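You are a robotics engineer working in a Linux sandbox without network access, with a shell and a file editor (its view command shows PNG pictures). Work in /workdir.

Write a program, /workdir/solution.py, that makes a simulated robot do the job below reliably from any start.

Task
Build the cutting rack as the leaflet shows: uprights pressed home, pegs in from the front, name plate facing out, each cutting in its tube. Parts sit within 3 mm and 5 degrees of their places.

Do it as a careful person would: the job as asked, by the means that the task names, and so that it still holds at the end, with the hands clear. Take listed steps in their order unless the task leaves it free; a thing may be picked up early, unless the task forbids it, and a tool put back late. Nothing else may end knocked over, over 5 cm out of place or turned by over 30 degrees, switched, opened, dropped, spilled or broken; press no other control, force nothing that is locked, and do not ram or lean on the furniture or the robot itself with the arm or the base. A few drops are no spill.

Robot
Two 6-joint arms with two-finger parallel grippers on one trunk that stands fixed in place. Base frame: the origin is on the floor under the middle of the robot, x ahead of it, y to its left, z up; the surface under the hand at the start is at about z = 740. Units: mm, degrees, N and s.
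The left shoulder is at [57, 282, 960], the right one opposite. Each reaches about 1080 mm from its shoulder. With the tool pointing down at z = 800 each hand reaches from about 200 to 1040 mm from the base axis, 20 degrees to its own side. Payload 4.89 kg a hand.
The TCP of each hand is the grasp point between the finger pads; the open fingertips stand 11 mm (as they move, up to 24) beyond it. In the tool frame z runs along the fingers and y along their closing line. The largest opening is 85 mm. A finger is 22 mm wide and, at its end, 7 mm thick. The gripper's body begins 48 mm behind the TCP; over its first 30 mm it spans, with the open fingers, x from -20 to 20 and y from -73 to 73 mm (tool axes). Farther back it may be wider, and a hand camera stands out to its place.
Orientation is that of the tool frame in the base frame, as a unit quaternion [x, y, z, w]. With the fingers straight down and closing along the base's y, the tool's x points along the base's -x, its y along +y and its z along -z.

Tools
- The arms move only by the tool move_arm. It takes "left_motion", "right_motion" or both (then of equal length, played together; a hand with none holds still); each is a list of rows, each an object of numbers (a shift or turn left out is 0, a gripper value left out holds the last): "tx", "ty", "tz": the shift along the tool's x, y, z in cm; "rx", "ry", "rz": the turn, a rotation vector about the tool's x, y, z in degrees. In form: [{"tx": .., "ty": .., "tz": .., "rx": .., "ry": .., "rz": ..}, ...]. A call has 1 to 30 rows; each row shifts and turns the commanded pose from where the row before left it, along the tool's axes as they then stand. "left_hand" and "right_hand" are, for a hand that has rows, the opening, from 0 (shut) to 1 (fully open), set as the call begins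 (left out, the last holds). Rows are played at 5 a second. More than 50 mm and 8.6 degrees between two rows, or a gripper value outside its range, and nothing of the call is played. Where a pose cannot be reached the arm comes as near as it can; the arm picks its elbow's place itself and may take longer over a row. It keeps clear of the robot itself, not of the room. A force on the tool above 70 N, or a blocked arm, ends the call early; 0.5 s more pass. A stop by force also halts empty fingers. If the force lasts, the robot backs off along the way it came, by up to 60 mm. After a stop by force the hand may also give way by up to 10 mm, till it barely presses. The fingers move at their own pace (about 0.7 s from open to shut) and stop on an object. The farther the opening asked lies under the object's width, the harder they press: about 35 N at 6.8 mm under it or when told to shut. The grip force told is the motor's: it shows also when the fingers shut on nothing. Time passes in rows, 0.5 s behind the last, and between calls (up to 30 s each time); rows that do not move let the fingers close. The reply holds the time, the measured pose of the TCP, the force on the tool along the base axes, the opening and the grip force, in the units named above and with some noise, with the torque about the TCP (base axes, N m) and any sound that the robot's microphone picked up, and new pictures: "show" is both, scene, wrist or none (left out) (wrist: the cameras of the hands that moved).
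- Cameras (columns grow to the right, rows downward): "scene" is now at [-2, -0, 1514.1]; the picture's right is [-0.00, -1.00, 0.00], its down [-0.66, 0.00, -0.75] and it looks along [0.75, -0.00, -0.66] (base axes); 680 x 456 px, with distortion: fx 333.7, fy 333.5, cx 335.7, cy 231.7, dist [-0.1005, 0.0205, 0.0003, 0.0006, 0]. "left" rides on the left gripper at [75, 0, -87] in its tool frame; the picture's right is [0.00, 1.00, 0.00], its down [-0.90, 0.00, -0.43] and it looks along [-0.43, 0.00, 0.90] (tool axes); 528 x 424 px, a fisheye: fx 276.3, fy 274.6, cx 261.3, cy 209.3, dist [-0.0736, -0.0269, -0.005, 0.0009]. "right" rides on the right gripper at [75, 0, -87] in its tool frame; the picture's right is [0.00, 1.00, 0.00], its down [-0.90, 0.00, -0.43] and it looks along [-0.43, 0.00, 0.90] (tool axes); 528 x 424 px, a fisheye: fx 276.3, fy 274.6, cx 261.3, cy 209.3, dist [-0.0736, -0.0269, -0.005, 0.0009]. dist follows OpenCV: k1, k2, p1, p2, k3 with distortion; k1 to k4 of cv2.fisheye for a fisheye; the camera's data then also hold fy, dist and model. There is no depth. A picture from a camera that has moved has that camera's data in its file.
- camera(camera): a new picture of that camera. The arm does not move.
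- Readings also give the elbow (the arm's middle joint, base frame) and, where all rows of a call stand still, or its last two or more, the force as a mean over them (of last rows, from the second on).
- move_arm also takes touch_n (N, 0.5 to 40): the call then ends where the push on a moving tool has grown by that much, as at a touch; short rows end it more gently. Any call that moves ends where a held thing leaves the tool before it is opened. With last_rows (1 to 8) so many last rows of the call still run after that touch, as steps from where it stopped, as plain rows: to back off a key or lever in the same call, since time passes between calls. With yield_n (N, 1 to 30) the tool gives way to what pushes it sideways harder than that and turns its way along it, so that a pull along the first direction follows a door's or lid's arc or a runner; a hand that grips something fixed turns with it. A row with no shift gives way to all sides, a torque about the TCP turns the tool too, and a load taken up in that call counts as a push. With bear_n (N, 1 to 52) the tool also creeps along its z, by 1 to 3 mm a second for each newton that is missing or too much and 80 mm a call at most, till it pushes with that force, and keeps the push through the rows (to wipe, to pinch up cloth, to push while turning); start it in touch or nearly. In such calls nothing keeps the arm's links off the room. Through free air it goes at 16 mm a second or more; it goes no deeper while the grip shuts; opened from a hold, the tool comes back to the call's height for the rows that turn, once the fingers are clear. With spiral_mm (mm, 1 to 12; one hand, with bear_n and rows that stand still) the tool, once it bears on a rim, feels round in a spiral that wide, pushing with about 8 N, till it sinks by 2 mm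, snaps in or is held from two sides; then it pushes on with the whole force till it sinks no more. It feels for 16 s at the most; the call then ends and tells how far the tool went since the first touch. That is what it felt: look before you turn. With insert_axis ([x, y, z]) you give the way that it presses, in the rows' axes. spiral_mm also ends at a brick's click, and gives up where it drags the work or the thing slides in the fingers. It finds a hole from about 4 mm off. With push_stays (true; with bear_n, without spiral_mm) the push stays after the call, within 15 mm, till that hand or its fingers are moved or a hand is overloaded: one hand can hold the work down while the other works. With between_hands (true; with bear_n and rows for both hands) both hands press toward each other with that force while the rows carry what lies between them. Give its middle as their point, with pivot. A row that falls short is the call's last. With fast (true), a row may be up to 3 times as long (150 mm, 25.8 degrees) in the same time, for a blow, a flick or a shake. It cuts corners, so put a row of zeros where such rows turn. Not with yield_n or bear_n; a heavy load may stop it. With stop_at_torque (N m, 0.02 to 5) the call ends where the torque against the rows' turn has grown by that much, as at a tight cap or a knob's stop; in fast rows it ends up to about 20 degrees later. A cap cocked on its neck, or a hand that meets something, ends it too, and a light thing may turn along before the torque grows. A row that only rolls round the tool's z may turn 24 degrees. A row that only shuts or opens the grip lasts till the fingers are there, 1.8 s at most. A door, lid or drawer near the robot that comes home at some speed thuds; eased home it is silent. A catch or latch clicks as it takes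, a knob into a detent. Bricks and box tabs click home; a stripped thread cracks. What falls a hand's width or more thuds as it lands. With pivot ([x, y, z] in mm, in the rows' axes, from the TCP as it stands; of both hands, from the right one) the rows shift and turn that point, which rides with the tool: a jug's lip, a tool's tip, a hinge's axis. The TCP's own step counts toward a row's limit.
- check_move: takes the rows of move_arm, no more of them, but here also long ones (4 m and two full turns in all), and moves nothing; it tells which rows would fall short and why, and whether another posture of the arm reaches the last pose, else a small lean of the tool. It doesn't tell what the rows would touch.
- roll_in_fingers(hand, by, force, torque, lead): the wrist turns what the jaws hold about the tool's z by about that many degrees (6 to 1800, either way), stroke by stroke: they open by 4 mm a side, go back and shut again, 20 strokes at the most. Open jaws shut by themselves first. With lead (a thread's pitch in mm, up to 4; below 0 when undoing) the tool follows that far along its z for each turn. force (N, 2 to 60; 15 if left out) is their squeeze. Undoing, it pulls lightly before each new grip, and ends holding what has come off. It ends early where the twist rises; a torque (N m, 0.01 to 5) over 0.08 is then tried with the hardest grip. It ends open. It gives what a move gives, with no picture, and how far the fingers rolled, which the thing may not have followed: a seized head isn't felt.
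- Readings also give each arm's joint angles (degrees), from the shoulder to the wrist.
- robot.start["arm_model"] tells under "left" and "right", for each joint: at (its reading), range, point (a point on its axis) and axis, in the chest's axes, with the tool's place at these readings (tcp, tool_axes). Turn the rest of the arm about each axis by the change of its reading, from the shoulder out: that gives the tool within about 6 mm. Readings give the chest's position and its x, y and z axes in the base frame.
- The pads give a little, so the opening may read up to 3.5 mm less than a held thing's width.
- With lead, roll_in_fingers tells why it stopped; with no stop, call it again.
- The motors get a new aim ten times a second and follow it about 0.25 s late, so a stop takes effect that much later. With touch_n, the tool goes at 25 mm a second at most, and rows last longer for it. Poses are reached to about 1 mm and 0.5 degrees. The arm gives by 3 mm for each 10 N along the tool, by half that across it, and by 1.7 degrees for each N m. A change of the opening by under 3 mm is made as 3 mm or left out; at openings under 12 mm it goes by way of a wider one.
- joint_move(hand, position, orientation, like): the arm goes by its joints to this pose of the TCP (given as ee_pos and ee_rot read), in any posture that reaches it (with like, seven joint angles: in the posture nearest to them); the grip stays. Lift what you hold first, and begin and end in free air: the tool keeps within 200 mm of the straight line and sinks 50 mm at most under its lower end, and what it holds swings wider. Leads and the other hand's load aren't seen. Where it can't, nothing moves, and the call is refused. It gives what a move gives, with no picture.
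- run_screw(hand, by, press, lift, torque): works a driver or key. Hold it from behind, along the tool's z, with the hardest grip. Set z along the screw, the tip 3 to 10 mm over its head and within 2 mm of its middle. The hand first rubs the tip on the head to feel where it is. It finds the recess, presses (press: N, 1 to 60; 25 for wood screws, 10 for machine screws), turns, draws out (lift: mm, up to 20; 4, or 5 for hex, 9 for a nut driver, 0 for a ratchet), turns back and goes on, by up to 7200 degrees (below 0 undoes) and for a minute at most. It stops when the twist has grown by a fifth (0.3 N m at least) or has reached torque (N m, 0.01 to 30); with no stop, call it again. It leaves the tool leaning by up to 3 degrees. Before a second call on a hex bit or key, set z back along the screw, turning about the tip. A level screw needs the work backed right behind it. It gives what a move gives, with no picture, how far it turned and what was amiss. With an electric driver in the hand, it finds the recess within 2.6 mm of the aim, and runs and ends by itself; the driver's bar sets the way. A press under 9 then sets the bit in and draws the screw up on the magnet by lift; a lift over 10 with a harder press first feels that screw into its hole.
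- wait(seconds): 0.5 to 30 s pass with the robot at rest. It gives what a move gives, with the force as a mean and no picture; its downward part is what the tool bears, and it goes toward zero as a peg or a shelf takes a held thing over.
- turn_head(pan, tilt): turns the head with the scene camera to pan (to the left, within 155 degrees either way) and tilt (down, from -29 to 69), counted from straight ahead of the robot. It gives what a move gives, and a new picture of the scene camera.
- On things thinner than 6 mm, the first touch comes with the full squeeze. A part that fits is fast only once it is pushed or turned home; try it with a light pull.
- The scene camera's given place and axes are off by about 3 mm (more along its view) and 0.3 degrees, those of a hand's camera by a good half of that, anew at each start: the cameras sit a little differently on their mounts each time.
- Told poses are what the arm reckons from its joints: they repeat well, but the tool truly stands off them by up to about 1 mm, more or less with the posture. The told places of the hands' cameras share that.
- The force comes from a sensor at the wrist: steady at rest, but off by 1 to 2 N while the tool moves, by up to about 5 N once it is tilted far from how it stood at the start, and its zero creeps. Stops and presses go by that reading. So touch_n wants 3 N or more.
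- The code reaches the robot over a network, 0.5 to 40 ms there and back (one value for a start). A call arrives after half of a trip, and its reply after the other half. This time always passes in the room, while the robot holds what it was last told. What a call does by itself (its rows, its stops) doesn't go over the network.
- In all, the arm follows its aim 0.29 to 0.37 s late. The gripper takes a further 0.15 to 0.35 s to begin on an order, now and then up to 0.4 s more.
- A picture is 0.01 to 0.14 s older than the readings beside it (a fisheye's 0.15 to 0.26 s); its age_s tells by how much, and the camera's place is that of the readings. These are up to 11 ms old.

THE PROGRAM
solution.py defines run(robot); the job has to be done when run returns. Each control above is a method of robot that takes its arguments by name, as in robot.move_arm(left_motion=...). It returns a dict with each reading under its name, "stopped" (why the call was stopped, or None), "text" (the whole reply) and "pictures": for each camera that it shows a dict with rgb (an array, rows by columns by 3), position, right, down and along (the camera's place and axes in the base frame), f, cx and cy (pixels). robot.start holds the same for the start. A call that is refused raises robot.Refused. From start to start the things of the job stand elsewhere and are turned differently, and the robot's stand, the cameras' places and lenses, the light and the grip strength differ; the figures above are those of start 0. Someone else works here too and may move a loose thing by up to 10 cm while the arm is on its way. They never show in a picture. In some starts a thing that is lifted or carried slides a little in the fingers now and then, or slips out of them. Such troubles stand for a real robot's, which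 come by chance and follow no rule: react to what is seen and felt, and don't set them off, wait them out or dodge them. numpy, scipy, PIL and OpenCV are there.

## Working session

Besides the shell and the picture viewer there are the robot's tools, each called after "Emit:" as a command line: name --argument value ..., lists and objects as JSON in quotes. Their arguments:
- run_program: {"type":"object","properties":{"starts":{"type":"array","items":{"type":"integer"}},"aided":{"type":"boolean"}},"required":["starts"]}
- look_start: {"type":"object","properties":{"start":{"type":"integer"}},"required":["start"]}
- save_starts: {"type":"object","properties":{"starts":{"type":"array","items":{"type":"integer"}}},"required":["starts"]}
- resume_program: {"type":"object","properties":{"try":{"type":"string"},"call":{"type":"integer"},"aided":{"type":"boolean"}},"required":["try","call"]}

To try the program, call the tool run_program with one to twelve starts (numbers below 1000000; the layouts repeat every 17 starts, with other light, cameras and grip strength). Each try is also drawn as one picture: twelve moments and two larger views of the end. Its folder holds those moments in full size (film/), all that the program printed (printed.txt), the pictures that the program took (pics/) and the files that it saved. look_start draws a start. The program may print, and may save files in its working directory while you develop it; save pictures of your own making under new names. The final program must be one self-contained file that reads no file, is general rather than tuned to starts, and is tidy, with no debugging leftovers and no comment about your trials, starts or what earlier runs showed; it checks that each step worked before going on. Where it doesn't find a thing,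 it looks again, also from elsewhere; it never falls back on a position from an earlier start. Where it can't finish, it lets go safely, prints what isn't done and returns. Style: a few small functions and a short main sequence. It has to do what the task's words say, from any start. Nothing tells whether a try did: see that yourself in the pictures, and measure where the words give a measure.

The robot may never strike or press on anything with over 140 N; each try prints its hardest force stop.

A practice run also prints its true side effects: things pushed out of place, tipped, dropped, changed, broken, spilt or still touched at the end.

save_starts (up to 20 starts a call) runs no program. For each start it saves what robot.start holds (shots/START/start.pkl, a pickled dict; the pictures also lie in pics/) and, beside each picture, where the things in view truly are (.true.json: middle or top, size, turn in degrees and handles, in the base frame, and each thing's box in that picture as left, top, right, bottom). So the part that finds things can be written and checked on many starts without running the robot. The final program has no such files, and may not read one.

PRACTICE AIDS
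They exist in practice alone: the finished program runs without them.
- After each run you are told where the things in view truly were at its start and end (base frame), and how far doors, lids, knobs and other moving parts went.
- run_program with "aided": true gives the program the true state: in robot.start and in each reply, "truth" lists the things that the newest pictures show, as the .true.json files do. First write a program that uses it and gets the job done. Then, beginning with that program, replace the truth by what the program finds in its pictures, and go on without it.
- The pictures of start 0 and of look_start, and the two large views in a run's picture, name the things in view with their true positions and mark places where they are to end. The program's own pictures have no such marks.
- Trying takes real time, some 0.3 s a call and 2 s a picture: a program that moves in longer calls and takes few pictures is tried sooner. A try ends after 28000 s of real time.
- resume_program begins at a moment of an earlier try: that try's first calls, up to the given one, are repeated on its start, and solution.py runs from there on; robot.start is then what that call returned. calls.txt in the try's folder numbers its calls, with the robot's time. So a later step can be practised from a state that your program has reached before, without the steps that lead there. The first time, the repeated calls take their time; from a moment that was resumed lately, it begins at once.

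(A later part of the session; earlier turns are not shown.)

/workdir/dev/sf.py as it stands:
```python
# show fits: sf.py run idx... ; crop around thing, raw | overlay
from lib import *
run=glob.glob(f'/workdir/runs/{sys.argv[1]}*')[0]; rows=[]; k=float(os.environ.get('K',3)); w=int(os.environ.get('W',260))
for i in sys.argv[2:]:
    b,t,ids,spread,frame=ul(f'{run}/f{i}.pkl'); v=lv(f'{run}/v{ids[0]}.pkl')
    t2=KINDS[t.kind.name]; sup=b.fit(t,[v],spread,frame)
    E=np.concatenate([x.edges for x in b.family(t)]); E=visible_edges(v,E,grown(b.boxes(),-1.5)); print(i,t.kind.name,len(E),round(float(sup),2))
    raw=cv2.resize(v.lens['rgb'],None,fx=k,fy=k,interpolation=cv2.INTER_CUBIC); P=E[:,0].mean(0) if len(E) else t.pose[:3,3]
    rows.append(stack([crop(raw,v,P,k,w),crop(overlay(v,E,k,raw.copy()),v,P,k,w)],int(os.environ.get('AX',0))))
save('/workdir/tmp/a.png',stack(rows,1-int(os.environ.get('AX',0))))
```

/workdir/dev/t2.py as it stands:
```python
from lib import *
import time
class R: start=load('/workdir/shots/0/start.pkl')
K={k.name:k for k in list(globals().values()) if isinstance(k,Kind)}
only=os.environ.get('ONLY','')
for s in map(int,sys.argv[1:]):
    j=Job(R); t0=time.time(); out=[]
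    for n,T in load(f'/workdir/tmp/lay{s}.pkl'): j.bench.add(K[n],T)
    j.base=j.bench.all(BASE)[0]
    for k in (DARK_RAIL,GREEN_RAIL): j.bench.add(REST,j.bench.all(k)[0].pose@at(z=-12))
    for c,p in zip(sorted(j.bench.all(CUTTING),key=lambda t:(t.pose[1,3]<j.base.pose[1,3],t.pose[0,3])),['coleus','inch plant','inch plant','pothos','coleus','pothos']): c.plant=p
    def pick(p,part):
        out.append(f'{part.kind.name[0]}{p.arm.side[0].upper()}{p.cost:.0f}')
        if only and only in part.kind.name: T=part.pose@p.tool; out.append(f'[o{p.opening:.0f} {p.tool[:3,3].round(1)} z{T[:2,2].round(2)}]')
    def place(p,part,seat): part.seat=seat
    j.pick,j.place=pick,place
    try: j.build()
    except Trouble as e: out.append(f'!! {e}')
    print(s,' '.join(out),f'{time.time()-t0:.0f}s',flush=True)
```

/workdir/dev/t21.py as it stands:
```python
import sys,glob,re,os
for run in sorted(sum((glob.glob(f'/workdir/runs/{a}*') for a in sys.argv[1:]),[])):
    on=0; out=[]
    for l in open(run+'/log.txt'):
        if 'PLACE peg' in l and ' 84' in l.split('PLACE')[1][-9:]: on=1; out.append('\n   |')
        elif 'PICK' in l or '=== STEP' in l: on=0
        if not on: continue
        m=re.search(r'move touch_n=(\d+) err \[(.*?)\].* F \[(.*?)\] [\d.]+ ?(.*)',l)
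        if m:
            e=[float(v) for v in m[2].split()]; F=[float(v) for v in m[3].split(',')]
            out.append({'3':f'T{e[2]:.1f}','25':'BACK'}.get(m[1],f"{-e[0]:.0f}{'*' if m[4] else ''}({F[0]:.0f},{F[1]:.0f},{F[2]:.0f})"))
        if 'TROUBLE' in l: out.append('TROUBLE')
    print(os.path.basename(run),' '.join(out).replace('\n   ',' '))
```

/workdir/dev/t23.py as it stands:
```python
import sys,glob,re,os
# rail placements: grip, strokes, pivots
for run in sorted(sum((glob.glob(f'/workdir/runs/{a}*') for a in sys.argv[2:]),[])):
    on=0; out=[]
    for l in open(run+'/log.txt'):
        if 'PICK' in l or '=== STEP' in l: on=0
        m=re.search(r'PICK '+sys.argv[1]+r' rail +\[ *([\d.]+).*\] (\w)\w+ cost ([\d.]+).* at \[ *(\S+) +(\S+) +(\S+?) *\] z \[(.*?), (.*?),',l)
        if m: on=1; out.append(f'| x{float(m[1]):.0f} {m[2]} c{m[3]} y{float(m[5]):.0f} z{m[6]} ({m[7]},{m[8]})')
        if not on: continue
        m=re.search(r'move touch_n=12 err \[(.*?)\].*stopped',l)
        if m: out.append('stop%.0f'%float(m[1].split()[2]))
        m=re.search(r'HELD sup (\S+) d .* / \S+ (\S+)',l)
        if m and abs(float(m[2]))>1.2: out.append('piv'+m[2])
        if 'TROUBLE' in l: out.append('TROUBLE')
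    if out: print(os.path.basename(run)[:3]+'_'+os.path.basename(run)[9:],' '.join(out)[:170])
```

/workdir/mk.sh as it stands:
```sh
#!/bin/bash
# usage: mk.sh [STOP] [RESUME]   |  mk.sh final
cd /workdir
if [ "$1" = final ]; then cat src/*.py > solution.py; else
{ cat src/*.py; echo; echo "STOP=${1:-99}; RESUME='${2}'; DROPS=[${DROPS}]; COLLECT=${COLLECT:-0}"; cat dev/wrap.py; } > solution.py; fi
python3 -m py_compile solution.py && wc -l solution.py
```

```bash
cd /workdir/dev && sed -i 's/    j.pick,j.place=pick,place/    j.pick,j.place=pick,place; j.look_from=j.locate=j.press=lambda *a:None/' t2.py; export OMP_NUM_THREADS=1 OPENBLAS_NUM_THREADS=1; (ONLY=green python3 t2.py 0 1 2 3 4 5 6 7 8 | sed 's/^\([0-9]*\).*\(d[LR][0-9]* g.*\]\) .*/\1 \2/' > ../tmp/o1 &  ONLY=green python3 t2.py 9 10 11 12 13 14 15 16 | sed 's/^\([0-9]*\).*\(d[LR][0-9]* g.*\]\) .*/\1 \2/' > ../tmp/o2; wait); cat ../tmp/o1 ../tmp/o2 | sed 's/  */ /g'
```

```text
0 dL1 gL15 [o66 [-3.1 54.8 18.4] z[ 0.19 -0.34]]
1 dL1 gR14 [o66 [ -2.3 -80.8 18.5] z[0.17 0.33]]
2 dL2 gR23 [o66 [ -3.1 -131.4 18.4] z[0.2 0.18]]
3 dR1 gR5 [o66 [ -0.7 -53. 16.8] z[0.07 0.17]]
4 dL1 gL1 [o66 [-0. 0. 16.8] z[ 0. -0.]]
5 dL1 gL1 [o66 [-0. 0. 16.8] z[-0. -0.]]
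6 dL2 gL12 [o66 [-2.3 54.8 18.5] z[ 0.15 -0.34]]
7 dL1 gL2 [o66 [-0.7 0. 16.7] z[ 0.05 -0.01]]
8 dR2 gR16 [o66 [ -3.1 -54.8 18.4] z[0.16 0.36]]
9 dL1 gR9 [o66 [ -1.3 -54.1 16.7] z[0.13 0.33]]
10 dR2 gR18 [o66 [ -3.1 -80.8 18.4] z[0.19 0.34]]
11 dR1 gR24 [o66 [ -3.1 -131.4 18.4] z[0.21 0.17]]
12 dL1 gL9 [o66 [-2. 53. 16.6] z[ 0.15 -0.18]]
13 dL2 gR16 [o66 [ -3.1 -54.8 18.4] z[0.18 0.35]]
14 dL1 gL1 [o66 [-0. 0. 16.8] z[ 0. -0.]]
15 dL1 gL3 [o66 [-0.7 0. 16.7] z[ 0.05 -0.01]]
16 dR1 gR1 [o66 [-0. -0. 16.8] z[-0. 0.]]
```

```bash
cd /workdir && ./mk.sh 6
```

```text
1291 solution.py
```

Emit:
run_program --starts '[121,130,112,115,127,119,135,128]'

```text
start 121: the program ran to its end; ended at 457 s after 263 calls; force stops 0; side effects: none; picture: runs/031_start121/film.png
truly, at the start (base frame, mm): rack base middle [852.0, 7.0, 756.0], turned -83.0 degrees; locking peg middle [698.0, 351.0, 749.0], turned -116.0 degrees; locking peg middle [806.0, 466.0, 749.0], turned -60.0 degrees; dark rail middle [728.0, 12.0, 756.0], turned -95.0 degrees; green rail middle [992.0, -19.0, 756.0], turned -89.0 degrees; rooting tube middle [708.0, 264.0, 808.0], turned -90.0 degrees; pothos cutting middle [809.0, -419.0, 812.0], turned -83.0 degrees; rooting tube middle [763.0, 264.0, 808.0], turned -90.0 degrees; inch plant cutting middle [979.0, 358.0, 812.0], turned -92.0 degrees; rooting tube middle [818.0, 264.0, 808.0], turned -90.0 degrees; coleus cutting middle [859.0, 362.0, 812.0], turned -92.0 degrees; rooting tube middle [716.0, -268.0, 808.0], turned -92.0 degrees; pothos cutting middle [929.0, -404.0, 812.0], turned -83.0 degrees; rooting tube middle [771.0, -270.0, 808.0], turned -92.0 degrees; inch plant cutting middle [919.0, 360.0,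 812.0], turned -92.0 degrees; rooting tube middle [826.0, -272.0, 808.0], turned -92.0 degrees
truly, at the end (base frame, mm): rack base middle [852.0, 7.0, 756.0], turned -83.0 degrees; locking peg middle [833.0, 181.0, 851.0], turned -83.0 degrees; locking peg middle [875.0, -166.0, 851.0], turned -83.0 degrees; dark rail middle [857.0, 7.0, 793.0], turned -83.0 degrees; green rail middle [857.0, 7.0, 838.0], turned -83.0 degrees; rooting tube middle [708.0, 264.0, 808.0], turned -90.0 degrees; pothos cutting middle [809.0, -419.0, 812.0], turned -83.0 degrees; rooting tube middle [763.0, 264.0, 808.0], turned -90.0 degrees; inch plant cutting middle [979.0, 358.0, 812.0], turned -92.0 degrees; rooting tube middle [818.0, 264.0, 808.0], turned -90.0 degrees; coleus cutting middle [859.0, 362.0, 812.0], turned -92.0 degrees; rooting tube middle [716.0, -268.0, 808.0], turned -92.0 degrees; pothos cutting middle [929.0, -404.0, 812.0], turned -83.0 degrees; rooting tube middle [771.0, -270.0, 808.0], turned -92.0 degrees; inch plant cutting middle [919.0, 360.0, 812.0], turned -92.0 degrees; rooting tube middle [826.0, -272.0, 808.0], turned -92.0 degrees

start 130: the program ran to its end; ended at 431 s after 268 calls; force stops 0; side effects: none; picture: runs/031_start130/film.png
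truly, at the start (base frame, mm): rack base middle [845.0, -63.0, 756.0], turned -90.0 degrees; locking peg middle [709.0, 277.0, 749.0], turned -89.0 degrees; locking peg middle [738.0, 367.0, 749.0], turned 2.0 degrees; dark rail middle [741.0, -50.0, 756.0], turned -90.0 degrees; green rail middle [1012.0, -62.0, 756.0], turned -92.0 degrees; rooting tube middle [737.0, 206.0, 808.0], turned -88.0 degrees; pothos cutting middle [832.0, -463.0, 812.0], turned -81.0 degrees; rooting tube middle [792.0, 208.0, 808.0], turned -88.0 degrees; inch plant cutting middle [936.0, 336.0, 812.0], turned -98.0 degrees; rooting tube middle [847.0, 209.0, 808.0], turned -88.0 degrees; coleus cutting middle [817.0, 353.0, 812.0], turned -98.0 degrees; rooting tube middle [731.0, -316.0, 808.0], turned -90.0 degrees; pothos cutting middle [951.0, -445.0, 812.0], turned -81.0 degrees; rooting tube middle [786.0, -316.0, 808.0], turned -90.0 degrees; inch plant cutting middle [877.0, 344.0, 812.0], turned -98.0 degrees; rooting tube middle [841.0, -316.0, 808.0], turned -90.0 degrees
truly, at the end (base frame, mm): rack base middle [845.0, -64.0, 756.0], turned -90.0 degrees; locking peg middle [847.0, 111.0, 851.0], turned -89.0 degrees; locking peg middle [850.0, -239.0, 851.0], turned -89.0 degrees; dark rail middle [851.0, -64.0, 793.0], turned -90.0 degrees; green rail middle [851.0, -63.0, 838.0], turned -90.0 degrees; rooting tube middle [737.0, 206.0, 808.0], turned -88.0 degrees; pothos cutting middle [832.0, -463.0, 812.0], turned -81.0 degrees; rooting tube middle [792.0, 208.0, 808.0], turned -88.0 degrees; inch plant cutting middle [936.0, 336.0, 812.0], turned -98.0 degrees; rooting tube middle [847.0, 209.0, 808.0], turned -88.0 degrees; coleus cutting middle [817.0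, 353.0, 812.0], turned -98.0 degrees; rooting tube middle [731.0, -316.0, 808.0], turned -90.0 degrees; pothos cutting middle [951.0, -445.0, 812.0], turned -81.0 degrees; rooting tube middle [786.0, -316.0, 808.0], turned -90.0 degrees; inch plant cutting middle [877.0, 344.0, 812.0], turned -98.0 degrees; rooting tube middle [841.0, -316.0, 808.0], turned -90.0 degrees

start 112: the program ran to its end; ended at 428 s after 256 calls; force stops 0; side effects: none; picture: runs/031_start112/film.png
truly, at the start (base frame, mm): rack base middle [854.0, 4.0, 756.0], turned -98.0 degrees; locking peg middle [810.0, 408.0, 749.0], turned -101.0 degrees; locking peg middle [707.0, 336.0, 749.0], turned -55.0 degrees; dark rail middle [720.0, 6.0, 756.0], turned -92.0 degrees; green rail middle [979.0, 16.0, 756.0], turned -89.0 degrees; rooting tube middle [730.0, 265.0, 808.0], turned -90.0 degrees; pothos cutting middle [822.0, -411.0, 812.0], turned -77.0 degrees; rooting tube middle [785.0, 265.0, 808.0], turned -90.0 degrees; inch plant cutting middle [1031.0, 381.0, 812.0], turned -79.0 degrees; rooting tube middle [840.0, 265.0, 808.0], turned -90.0 degrees; coleus cutting middle [913.0, 359.0, 812.0], turned -79.0 degrees; rooting tube middle [777.0, -255.0, 808.0], turned -96.0 degrees; pothos cutting middle [939.0, -385.0, 812.0], turned -77.0 degrees; rooting tube middle [832.0, -260.0, 808.0], turned -96.0 degrees; inch plant cutting middle [972.0, 370.0, 812.0], turned -79.0 degrees; rooting tube middle [886.0, -266.0, 808.0], turned -96.0 degrees
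truly, at the end (base frame, mm): rack base middle [854.0, 4.0, 756.0], turned -98.0 degrees; locking peg middle [831.0, -170.0, 851.0], turned -98.0 degrees; locking peg middle [882.0, 177.0, 851.0], turned -98.0 degrees; dark rail middle [859.0, 4.0, 793.0], turned -98.0 degrees; green rail middle [859.0, 4.0, 838.0], turned -98.0 degrees; rooting tube middle [730.0, 265.0, 808.0], turned -90.0 degrees; pothos cutting middle [822.0, -411.0, 812.0], turned -77.0 degrees; rooting tube middle [785.0, 265.0, 808.0], turned -90.0 degrees; inch plant cutting middle [1031.0, 381.0, 812.0], turned -79.0 degrees; rooting tube middle [840.0, 265.0, 808.0], turned -90.0 degrees; coleus cutting middle [913.0, 359.0, 812.0], turned -79.0 degrees; rooting tube middle [777.0, -255.0, 808.0], turned -96.0 degrees; pothos cutting middle [939.0, -385.0, 812.0], turned -77.0 degrees; rooting tube middle [832.0, -260.0, 808.0], turned -96.0 degrees; inch plant cutting middle [972.0, 370.0, 812.0], turned -79.0 degrees; rooting tube middle [886.0, -266.0, 808.0], turned -96.0 degrees

start 115: the program ran to its end; ended at 388 s after 228 calls; force stops 0; side effects: none; picture: runs/031_start115/film.png
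truly, at the start (base frame, mm): rack base middle [835.0, 8.0, 756.0], turned -93.0 degrees; locking peg middle [725.0, 343.0, 749.0], turned -103.0 degrees; locking peg middle [739.0, 433.0, 749.0], turned -83.0 degrees; dark rail middle [734.0, 11.0, 756.0], turned -88.0 degrees; green rail middle [978.0, -16.0, 756.0], turned -88.0 degrees; rooting tube middle [730.0, 265.0, 808.0], turned -90.0 degrees; pothos cutting middle [880.0, -361.0, 812.0], turned -105.0 degrees; rooting tube middle [785.0, 265.0, 808.0], turned -90.0 degrees; inch plant cutting middle [975.0, 417.0, 812.0], turned -66.0 degrees; rooting tube middle [840.0, 265.0, 808.0], turned -90.0 degrees; coleus cutting middle [865.0, 369.0, 812.0], turned -66.0 degrees; rooting tube middle [728.0, -271.0, 808.0], turned -89.0 degrees; pothos cutting middle [996.0, -392.0, 812.0], turned -105.0 degrees; rooting tube middle [783.0, -270.0, 808.0], turned -89.0 degrees; inch plant cutting middle [920.0, 393.0, 812.0], turned -66.0 degrees; rooting tube middle [837.0, -268.0, 808.0], turned -89.0 degrees
truly, at the end (base frame, mm): rack base middle [835.0, 8.0, 756.0], turned -93.0 degrees; locking peg middle [846.0, 183.0, 851.0], turned -93.0 degrees; locking peg middle [830.0, -167.0, 851.0], turned -93.0 degrees; dark rail middle [841.0, 8.0, 793.0], turned -93.0 degrees; green rail middle [840.0, 8.0, 838.0], turned -93.0 degrees; rooting tube middle [730.0, 265.0, 808.0], turned -90.0 degrees; pothos cutting middle [880.0, -361.0, 812.0], turned -105.0 degrees; rooting tube middle [785.0, 265.0, 808.0], turned -90.0 degrees; inch plant cutting middle [975.0, 417.0, 812.0], turned -66.0 degrees; rooting tube middle [840.0, 265.0, 808.0], turned -90.0 degrees; coleus cutting middle [865.0,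 369.0, 812.0], turned -66.0 degrees; rooting tube middle [728.0, -271.0, 808.0], turned -89.0 degrees; pothos cutting middle [996.0, -392.0, 812.0], turned -105.0 degrees; rooting tube middle [783.0, -270.0, 808.0], turned -89.0 degrees; inch plant cutting middle [920.0, 393.0, 812.0], turned -66.0 degrees; rooting tube middle [837.0, -268.0, 808.0], turned -89.0 degrees

start 127: the program ran to its end; ended at 436 s after 265 calls; force stops 0; side effects: none; picture: runs/031_start127/film.png
truly, at the start (base frame, mm): rack base middle [866.0, -14.0, 756.0], turned -92.0 degrees; locking peg middle [698.0, 347.0, 749.0], turned -110.0 degrees; locking peg middle [732.0, 451.0, 749.0], turned -112.0 degrees; dark rail middle [715.0, 2.0, 756.0], turned -87.0 degrees; green rail middle [972.0, -8.0, 756.0], turned -85.0 degrees; rooting tube middle [760.0, 267.0, 808.0], turned -93.0 degrees; pothos cutting middle [879.0, -354.0, 812.0], turned -101.0 degrees; rooting tube middle [815.0, 264.0, 808.0], turned -93.0 degrees; inch plant cutting middle [941.0, 431.0, 812.0], turned -55.0 degrees; rooting tube middle [870.0, 261.0, 808.0], turned -93.0 degrees; coleus cutting middle [842.0, 363.0, 812.0], turned -55.0 degrees; rooting tube middle [730.0, -265.0, 808.0], turned -90.0 degrees; pothos cutting middle [997.0, -377.0, 812.0], turned -101.0 degrees; rooting tube middle [785.0, -265.0, 808.0], turned -90.0 degrees; inch plant cutting middle [892.0, 397.0, 812.0], turned -55.0 degrees; rooting tube middle [840.0, -265.0, 808.0], turned -90.0 degrees
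truly, at the end (base frame, mm): rack base middle [866.0, -14.0, 756.0], turned -92.0 degrees; locking peg middle [875.0, 161.0, 851.0], turned -92.0 degrees; locking peg middle [862.0, -189.0, 851.0], turned -92.0 degrees; dark rail middle [871.0, -14.0, 793.0], turned -92.0 degrees; green rail middle [871.0, -14.0, 838.0], turned -92.0 degrees; rooting tube middle [760.0, 267.0, 808.0], turned -93.0 degrees; pothos cutting middle [879.0, -354.0, 812.0], turned -101.0 degrees; rooting tube middle [815.0, 264.0, 808.0], turned -93.0 degrees; inch plant cutting middle [941.0, 431.0, 812.0], turned -55.0 degrees; rooting tube middle [870.0, 261.0, 808.0], turned -93.0 degrees; coleus cutting middle [842.0, 363.0, 812.0], turned -55.0 degrees; rooting tube middle [730.0, -265.0, 808.0], turned -90.0 degrees; pothos cutting middle [997.0, -377.0, 812.0], turned -101.0 degrees; rooting tube middle [785.0, -265.0, 808.0], turned -90.0 degrees; inch plant cutting middle [892.0, 397.0, 812.0], turned -55.0 degrees; rooting tube middle [840.0, -265.0, 808.0], turned -90.0 degrees

start 119: the program ran to its end; ended at 407 s after 253 calls; force stops 0; side effects: none; picture: runs/031_start119/film.png
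truly, at the start (base frame, mm): rack base middle [846.0, 56.0, 756.0], turned -93.0 degrees; locking peg middle [785.0, 388.0, 749.0], turned -108.0 degrees; locking peg middle [818.0, 463.0, 749.0], turned -63.0 degrees; dark rail middle [720.0, 54.0, 756.0], turned -93.0 degrees; green rail middle [988.0, 46.0, 756.0], turned -90.0 degrees; rooting tube middle [752.0, 315.0, 808.0], turned -90.0 degrees; pothos cutting middle [818.0, -329.0, 812.0], turned -107.0 degrees; rooting tube middle [807.0, 315.0, 808.0], turned -90.0 degrees; inch plant cutting middle [1016.0, 458.0, 812.0], turned -85.0 degrees; rooting tube middle [862.0, 316.0, 808.0], turned -90.0 degrees; coleus cutting middle [897.0, 447.0, 812.0], turned -85.0 degrees; rooting tube middle [745.0, -208.0, 808.0], turned -94.0 degrees; pothos cutting middle [933.0, -364.0, 812.0], turned -107.0 degrees; rooting tube middle [800.0, -212.0, 808.0], turned -94.0 degrees; inch plant cutting middle [956.0, 452.0, 812.0], turned -85.0 degrees; rooting tube middle [854.0, -216.0, 808.0], turned -94.0 degrees
truly, at the end (base frame, mm): rack base middle [846.0, 56.0, 756.0], turned -93.0 degrees; locking peg middle [856.0, 231.0, 851.0], turned -93.0 degrees; locking peg middle [841.0, -119.0, 851.0], turned -92.0 degrees; dark rail middle [851.0, 56.0, 793.0], turned -93.0 degrees; green rail middle [851.0, 56.0, 838.0], turned -93.0 degrees; rooting tube middle [752.0, 315.0, 808.0], turned -90.0 degrees; pothos cutting middle [818.0, -329.0, 812.0], turned -107.0 degrees; rooting tube middle [807.0, 315.0, 808.0], turned -90.0 degrees; inch plant cutting middle [1016.0, 458.0, 812.0], turned -85.0 degrees; rooting tube middle [862.0, 316.0, 808.0], turned -90.0 degrees; coleus cutting middle [897.0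, 447.0, 812.0], turned -85.0 degrees; rooting tube middle [745.0, -208.0, 808.0], turned -94.0 degrees; pothos cutting middle [933.0, -364.0, 812.0], turned -107.0 degrees; rooting tube middle [800.0, -212.0, 808.0], turned -94.0 degrees; inch plant cutting middle [956.0, 452.0, 812.0], turned -85.0 degrees; rooting tube middle [854.0, -216.0, 808.0], turned -94.0 degrees
The green rail does not come up with the hand; trying again

start 135: the program ran to its end; ended at 472 s after 285 calls; force stops 0; side effects: none; picture: runs/031_start135/film.png
truly, at the start (base frame, mm): rack base middle [757.0, -42.0, 756.0], turned -94.0 degrees; locking peg middle [647.0, 299.0, 749.0], turned 35.0 degrees; locking peg middle [610.0, 364.0, 749.0], turned -95.0 degrees; dark rail middle [615.0, -51.0, 756.0], turned -94.0 degrees; green rail middle [866.0, -44.0, 756.0], turned -90.0 degrees; rooting tube middle [630.0, 215.0, 808.0], turned -90.0 degrees; pothos cutting middle [694.0, -459.0, 812.0], turned -76.0 degrees; rooting tube middle [685.0, 215.0, 808.0], turned -90.0 degrees; inch plant cutting middle [889.0, 338.0, 812.0], turned -85.0 degrees; rooting tube middle [740.0, 215.0, 808.0], turned -90.0 degrees; coleus cutting middle [770.0, 327.0, 812.0], turned -85.0 degrees; rooting tube middle [640.0, -314.0, 808.0], turned -88.0 degrees; pothos cutting middle [810.0, -430.0, 812.0], turned -76.0 degrees; rooting tube middle [695.0, -313.0, 808.0], turned -88.0 degrees; inch plant cutting middle [829.0, 332.0, 812.0], turned -85.0 degrees; rooting tube middle [750.0, -311.0, 808.0], turned -88.0 degrees
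truly, at the end (base frame, mm): rack base middle [757.0, -42.0, 756.0], turned -94.0 degrees; locking peg middle [771.0, 132.0, 851.0], turned -94.0 degrees; locking peg middle [748.0, -217.0, 851.0], turned -94.0 degrees; dark rail middle [762.0, -42.0, 793.0], turned -94.0 degrees; green rail middle [762.0, -42.0, 838.0], turned -94.0 degrees; rooting tube middle [630.0, 215.0, 808.0], turned -90.0 degrees; pothos cutting middle [694.0, -459.0, 812.0], turned -76.0 degrees; rooting tube middle [685.0, 215.0, 808.0], turned -90.0 degrees; inch plant cutting middle [889.0, 338.0, 812.0], turned -85.0 degrees; rooting tube middle [740.0, 215.0, 808.0], turned -90.0 degrees; coleus cutting middle [770.0, 327.0, 812.0], turned -85.0 degrees; rooting tube middle [640.0, -314.0, 808.0], turned -88.0 degrees; pothos cutting middle [810.0, -430.0, 812.0], turned -76.0 degrees; rooting tube middle [695.0, -313.0, 808.0], turned -88.0 degrees; inch plant cutting middle [829.0, 332.0, 812.0], turned -85.0 degrees; rooting tube middle [750.0, -311.0, 808.0], turned -88.0 degrees
A move ended early: stopped in row 7 (right hand): the held thing left the tool; the commanded pose is now the measured one; trying again

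start 128: the program ran to its end; ended at 489 s after 278 calls; force stops 0; side effects: none; picture: runs/031_start128/film.png
truly, at the start (base frame, mm): rack base middle [796.0, 43.0, 756.0], turned -95.0 degrees; locking peg middle [710.0, 388.0, 749.0], turned -85.0 degrees; locking peg middle [679.0, 439.0, 749.0], turned -95.0 degrees; dark rail middle [685.0, 50.0, 756.0], turned -90.0 degrees; green rail middle [954.0, 10.0, 756.0], turned -96.0 degrees; rooting tube middle [666.0, 305.0, 808.0], turned -86.0 degrees; pothos cutting middle [854.0, -323.0, 812.0], turned -90.0 degrees; rooting tube middle [721.0, 308.0, 808.0], turned -86.0 degrees; inch plant cutting middle [884.0, 455.0, 812.0], turned -99.0 degrees; rooting tube middle [775.0, 312.0, 808.0], turned -86.0 degrees; coleus cutting middle [765.0, 474.0, 812.0], turned -99.0 degrees; rooting tube middle [642.0, -215.0, 808.0], turned -88.0 degrees; pothos cutting middle [974.0, -324.0, 812.0], turned -90.0 degrees; rooting tube middle [697.0, -213.0, 808.0], turned -88.0 degrees; inch plant cutting middle [825.0, 465.0, 812.0], turned -99.0 degrees; rooting tube middle [752.0, -211.0, 808.0], turned -88.0 degrees
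truly, at the end (base frame, mm): rack base middle [797.0, 46.0, 756.0], turned -95.0 degrees; locking peg middle [710.0, 388.0, 749.0], turned -85.0 degrees; locking peg middle [679.0, 439.0, 749.0], turned -95.0 degrees; dark rail middle [801.0, 46.0, 793.0], turned -95.0 degrees; green rail middle [801.0, 45.0, 854.0], turned -95.0 degrees; rooting tube middle [666.0, 305.0, 808.0], turned -86.0 degrees; pothos cutting middle [854.0, -323.0, 812.0], turned -90.0 degrees; rooting tube middle [721.0, 308.0, 808.0], turned -86.0 degrees; inch plant cutting middle [884.0, 455.0, 812.0], turned -99.0 degrees; rooting tube middle [775.0, 312.0, 808.0], turned -86.0 degrees; coleus cutting middle [765.0, 474.0, 812.0], turned -99.0 degrees; rooting tube middle [642.0, -215.0, 808.0], turned -88.0 degrees; pothos cutting middle [974.0, -324.0, 812.0], turned -90.0 degrees; rooting tube middle [697.0, -213.0, 808.0], turned -88.0 degrees; inch plant cutting middle [825.0, 465.0, 812.0], turned -99.0 degrees; rooting tube middle [752.0, -211.0, 808.0], turned -88.0 degrees
The green rail is not in the fingers; trying again
Giving up: the green rail is not to be found. Not in place: 1 x green rail, 2 x peg, 1 x name plate, 6 x tube, 6 x cutting
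```

```bash
cd /workdir/dev && python3 t23.py green 031; python3 t23.py dark 031 | grep 'piv\|TROU\|stop[1-9]';  python3 t21.py 031 | sed 's/([^)]*)//g'; cd ../runs; sed -n '/STEP 3/,$p' 031_start128/log.txt | grep -v 'search' | awk '/HELD/{n++; if(n%3==0)next}1' | cut -c1-165 | head -30; echo; sed -n '/STEP 3/,$p' 031_start119/log.txt | cut -c1-130 | sed -n '5,20p'; grep -B3 -A12 'left the tool' 031_start135/log.txt | grep 'PLACE\|RECOV\|move err' | cut -c1-100
```

```text
031_112 | x978 r c17.9 y-81 z18.4 (0.19,0.34)
031_115 | x978 r c15.5 y-55 z18.4 (0.18,0.35)
031_119 | x988 l c15.1 y81 z18.5 (0.15,-0.34) piv6.55 TROUBLE | x988 l c15.3 y55 z18.4 (0.19,-0.34)
031_121 | x992 r c23.4 y-131 z18.4 (0.2,0.18)
031_127 | x972 r c17.7 y-81 z18.4 (0.16,0.36)
031_128 | x954 r c8.7 y-54 z16.7 (0.13,0.33) stop12 piv-3.13 piv2.32 stop22 piv-3.96 TROUBLE TROUBLE
031_130 | x1012 r c23.5 y-131 z18.4 (0.21,0.17)
031_135 | x866 r c1.4 y-0 z16.8 (0.0,0.0)
031_135 | x615 r c0.6 y-0 z16.8 (0.0,0.0) TROUBLE | x620 r c0.6 y-0 z16.8 (0.0,0.0)
031_start112  |  |
031_start115  |  |
031_start119  |  |
031_start121  |  |
031_start127  |  |
031_start128 
031_start130  |  |
031_start135  |  |
[148|248] === STEP 3 green rail (resume call 148) real 290
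[152|260]   fit58 v152 base sup 0.86 d 0.1 -0.4 0.0 / 0.00 0.00 -0.33  at 795.9 43.1 -5.51
[152|260] PICK green rail  [954.4  10.5 752. ] right cost 8.7 w 52 o 66 at [ -1.3 -54.1  16.7] z [0.13, 0.33, -0.93] yaw 86 spare 11
[154|265]   r grip 66.0 -> 66.0 0.0 F [-0.7, 0.4, -0.1] 
[156|266]   fit59 v156 green rail sup 0.82 d -0.4 -0.6 0.0 / 0.00 0.00 -0.18  at 954.0 9.9 -6.22
[158|271]   r move touch_n=6 err [-0.  -0.9  0.4] 0.09yaw F [0.2, -0.6, -0.2] T0.02 66.0 
[160|272]   fit60 v160 green rail sup 0.70 d -0.3 0.7 0.0 / 0.00 0.00 -0.05  at 953.8 10.6 -6.27
[162|275]   r grip 44.0 -> 52.4 33.7 F [-0.5, -1.3, 0.4] 
[163|277]   r move touch_n=25 err [-0.3 -0.1 -0.5] -0.01yaw F [0.2, 0.0, -0.7] T-0.02 52.4 
[165|278]   fit61 v165 green rail HELD sup 0.80 d -0.0 -0.1 -0.1 / 0.02 -0.22 0.07
[165|278]   fit62 v165 green rail HELD sup 0.78 d 0.2 -0.1 -0.2 / 0.03 -0.33 0.08
[165|278] PLACE green rail [800.9  42.6 834. ]
[168|283]   fit64 v168 green rail HELD sup 0.77 d 0.0 -0.1 0.1 / 0.00 0.06 -0.00
[168|283]   fit65 v168 green rail HELD sup 0.68 d 0.1 -0.0 0.3 / 0.02 -0.14 0.06
[168|283]   fit67 v168 base sup 0.62 d -0.1 0.3 0.0 / 0.00 0.00 -0.24  at 795.8 43.4 -5.75
[169|284]   r move touch_n=12 err [-0.1  0.4  0.1] -0.04yaw F [-0.7, -0.6, -0.7] T-0.03 52.4 
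[170|289]   r move touch_n=12 err [ 0.5 -0.  -0.3] -0.08yaw F [-0.4, -0.4, -1.7] T-0.03 52.4 
[171|289]   r move touch_n=12 err [-0.7 -0.  -0.2] -0.05yaw F [0.2, -0.7, -1.9] T0.00 52.4 
[172|290]   r move touch_n=12 err [ 0.4 -0.   0.4] 0.00yaw F [-0.3, -0.6, -1.4] T-0.04 52.4 
[173|294]   r move touch_n=12 err [-0.2  1.1 12.3] -0.30yaw F [-0.3, 0.3, 0.0] T-0.02 52.4 stopped in row 18 
[175|295]   fit68 v175 green rail HELD sup 0.26 d -0.0 -0.0 0.0 / -0.00 0.00 0.00
[175|295]   fit69 v175 green rail HELD sup 0.90 d 0.4 -0.2 0.3 / 0.03 -3.13 0.05
[175|295]   fit71 v175 base sup 0.65 d -1.8 0.2 0.0 / 0.00 0.00 0.09  at 794.1 43.3 -5.42
[176|298]   r move touch_n=25 err [ 0.  -0.5  0.6] 0.49yaw F [-0.1, -0.7, -1.5] T-0.04 52.4 
[179|302]   fit72 v179 green rail HELD sup 0.42 d -0.0 0.0 0.0 / 0.00 0.00 0.00
[179|302]   fit73 v179 green rail HELD sup 0.90 d 0.0 0.2 -0.3 / 0.03 2.32 0.13
[179|302]   fit75 v179 base sup 0.65 d 1.8 0.1 0.0 / 0.00 0.00 0.07  at 795.9 43.4 -5.35
[180|303]   r move touch_n=12 err [ 0.2 -0.4 -0.5] -0.31yaw F [0.1, -0.2, -1.6] T0.00 52.4 
[181|307]   r move touch_n=12 err [-0.2 -0.2 -0.5] 0.29yaw F [-0.5, 0.3, -1.0] T-0.04 52.4 
[182|308]   r move touch_n=12 err [-0.6 -0.3 -0. ] -0.36yaw F [-0.8, 0.0, -1.2] T-0.06 52.4 

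[147|253]   fit59 v147 green rail sup 0.93 d -0.1 -0.5 0.0 / 0.00 0.00 -0.10  at 987.6 45.2 -0.19
[149|258]   l move touch_n=6 err [0.2 0.3 0.6] 0.27yaw F [-0.5, 0.8, 2.3] T0.01 65.9 
[151|259]   fit60 v151 green rail sup 0.97 d -0.1 -0.4 0.0 / 0.00 0.00 -0.01  at 987.5 44.8 -0.20
[153|261]   l grip 44.0 -> 52.4 39.0 F [-0.9, 1.3, 1.1] 
[154|263]   l move touch_n=25 err [-0.3  0.2  0.1] -0.07yaw F [-0.6, 1.2, 0.4] T-0.01 52.4 
[156|264]   fit61 v156 green rail HELD sup 0.40 d 0.0 0.0 0.0 / 0.00 -0.00 0.00
[156|264]   fit62 v156 green rail HELD sup 0.99 d 0.3 0.2 -1.7 / -0.04 6.55 0.05
[156|264]   fit63 v156 green rail HELD sup 0.98 d 0.1 0.0 0.0 / -0.04 0.09 0.00
[157|267]   l move touch_n=4 err [0.6 0.  0.6] 0.15yaw F [-0.1, 0.5, 2.6] T0.04 52.4 stopped in row 8 (
[157|267] TROUBLE in pick : the green rail does not come up with the hand
[157|267] RECOVER green rail
[158|268]   l grip 66.0 -> 66.7 0.1 F [-0.7, 0.7, 2.1] 
[162|276]   fit64 v162 base sup 0.89 d 0.5 0.2 0.0 / 0.00 0.00 0.06  at 846.2 56.0 -2.59
[162|276]   fit65 v162 base sup 0.67 d 0.1 0.1 0.0 / 0.00 0.00 -0.00  at 846.2 56.1 -2.59
[162|276]   fit66 v162 green rail sup 0.32 d -0.0 0.0 0.0 / 0.00 0.00 -0.00
[165|279]   search green rail True 988.2 45.9 752.0 / 0.00 0.00 -0.10
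[130|227] PLACE dark rail [762.4 -42.6 788.7]
[131|229]   r move err [-35.5  -4.9  29.5] 0.25yaw F [-1.1, -0.2, 0.3] T-0.01 44.6 stopped in row 7 
[131|229] RECOVER dark rail
[139|241] RECOVERED None 619.8 -50.4 752.0 / 0.00 0.00 -4.61
```

```bash
cd /workdir/runs; grep 'MOUNT\|base sup\|PICK' 031_start128/log.txt | sed -n '1,27p' | sed 's/d .* at/at/; s/\[ *[0-9.]* .*\] \([lr]\).*/\1/' | awk '{$1=$1};1' | cut -d' ' -f2- | sed 's/fit[0-9]* //; s/base sup//' | tr '\n' ';'; echo; sed -n '/STEP 3/,$p' 031_start128/log.txt | grep -v 'search' | awk '/HELD/{n++; if(n%3==0)next}1' | cut -c1-150 | sed -n '31,50p'; cd ../dev; export OMP_NUM_THREADS=1; W=330 K=1.5 python3 sf.py 031_start128 58 70
```

```text
v6  0.93 at 796.4 43.3 -5.43;v9  0.69 at 796.2 44.0 -5.43;v12  0.76 at 797.7 41.7 -5.52;v15  0.59 at 797.4 43.5 -5.35;MOUNT left -0.1 -1.3 2.4 / -0.10 -0.03 -0.27;v25  0.64 at 796.6 40.6 -5.47;v28  0.73 at 798.9 44.6 -5.61;v31  0.46 at 797.3 40.5 -5.61;v34  0.60 at 794.0 43.0 -5.62;MOUNT right 2.0 -0.5 -2.8 / -0.03 0.07 0.01;PICK upright l;v63  0.95 at 796.6 43.8 -5.16;v72  0.97 at 796.4 43.8 -5.22;v82  0.93 at 796.8 43.7 -5.24;PICK upright r;v99  0.78 at 796.6 43.6 -5.52;v107  0.84 at 796.9 43.9 -5.59;v117  0.72 at 796.4 43.3 -5.54;v121  1.00 at 795.9 44.1 -5.20;PICK dark rail l;v137  0.93 at 795.9 44.6 -5.18;v144  0.83 at 796.2 44.1 -5.16;v148  0.90 at 795.9 43.5 -5.18;v152  0.86 at 795.9 43.1 -5.51;PICK green rail r;v168  0.62 at 795.8 43.4 -5.75;v175  0.65 at 794.1 43.3 -5.42;
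[183|309]   r move touch_n=12 err [ 0.7  0.7 -0. ] 0.14yaw F [-0.9, 0.1, -1.7] T-0.08 52.4 
[184|310]   r move touch_n=12 err [-0.4 -0.4  0.6] 0.14yaw F [-0.9, -0.1, -1.7] T-0.05 52.4 
[185|311]   r move touch_n=12 err [-0.1 -0.3 -0.7] -0.36yaw F [-0.1, 0.0, -1.0] T-0.01 52.4 
[186|311]   r move touch_n=12 err [-0.2  0.7  0.1] 0.21yaw F [-0.4, -0.4, -0.7] T-0.02 52.4 
[187|315]   r move touch_n=12 err [ 0.6 -0.4 21.7] -0.08yaw F [-0.6, -0.9, 0.9] T-0.09 52.4 stopped in row 14 
[189|316]   fit76 v189 green rail HELD sup 0.33 d -0.0 0.0 -0.0 / -0.00 0.00 -0.00
[189|316]   fit77 v189 green rail HELD sup 0.95 d -0.3 0.1 0.9 / -0.02 -3.96 -0.05
[189|316]   fit79 v189 base sup 0.25 d 0.0 0.0 0.0 / 0.00 0.00 0.00  at 794.1 43.3 -5.42
[190|318]   !! stopped in row 9 (right hand): the held thing left the tool; the commanded pose is now the measured one | []
[190|318]   r move touch_n=25 err [ -0.5   0.5 -15.7] -0.02yaw F [-0.1, -0.2, 0.1] T-0.03 42.0 stopped in row 9 (
[193|322] TROUBLE in check_hold : the green rail is not in the fingers
[193|322] RECOVER green rail
[194|324]   r grip 66.0 -> 66.4 0.2 F [0.8, -0.2, -1.0] 
[199|337]   fit80 v199 base sup 0.71 d 1.9 3.6 0.0 / 0.00 0.00 0.50  at 796.0 46.8 -4.91
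[199|337]   fit81 v199 base sup 0.64 d 0.0 0.1 0.0 / 0.00 0.00 0.03  at 796.0 46.9 -4.88
[199|337]   fit82 v199 green rail sup 0.34 d -0.0 0.0 0.0 / 0.00 0.00 -0.00
[277|484] TROUBLE in find : the green rail is not to be found
[278|489] END real 507
58 base 188 0.86
70 green rail 125 0.94
```

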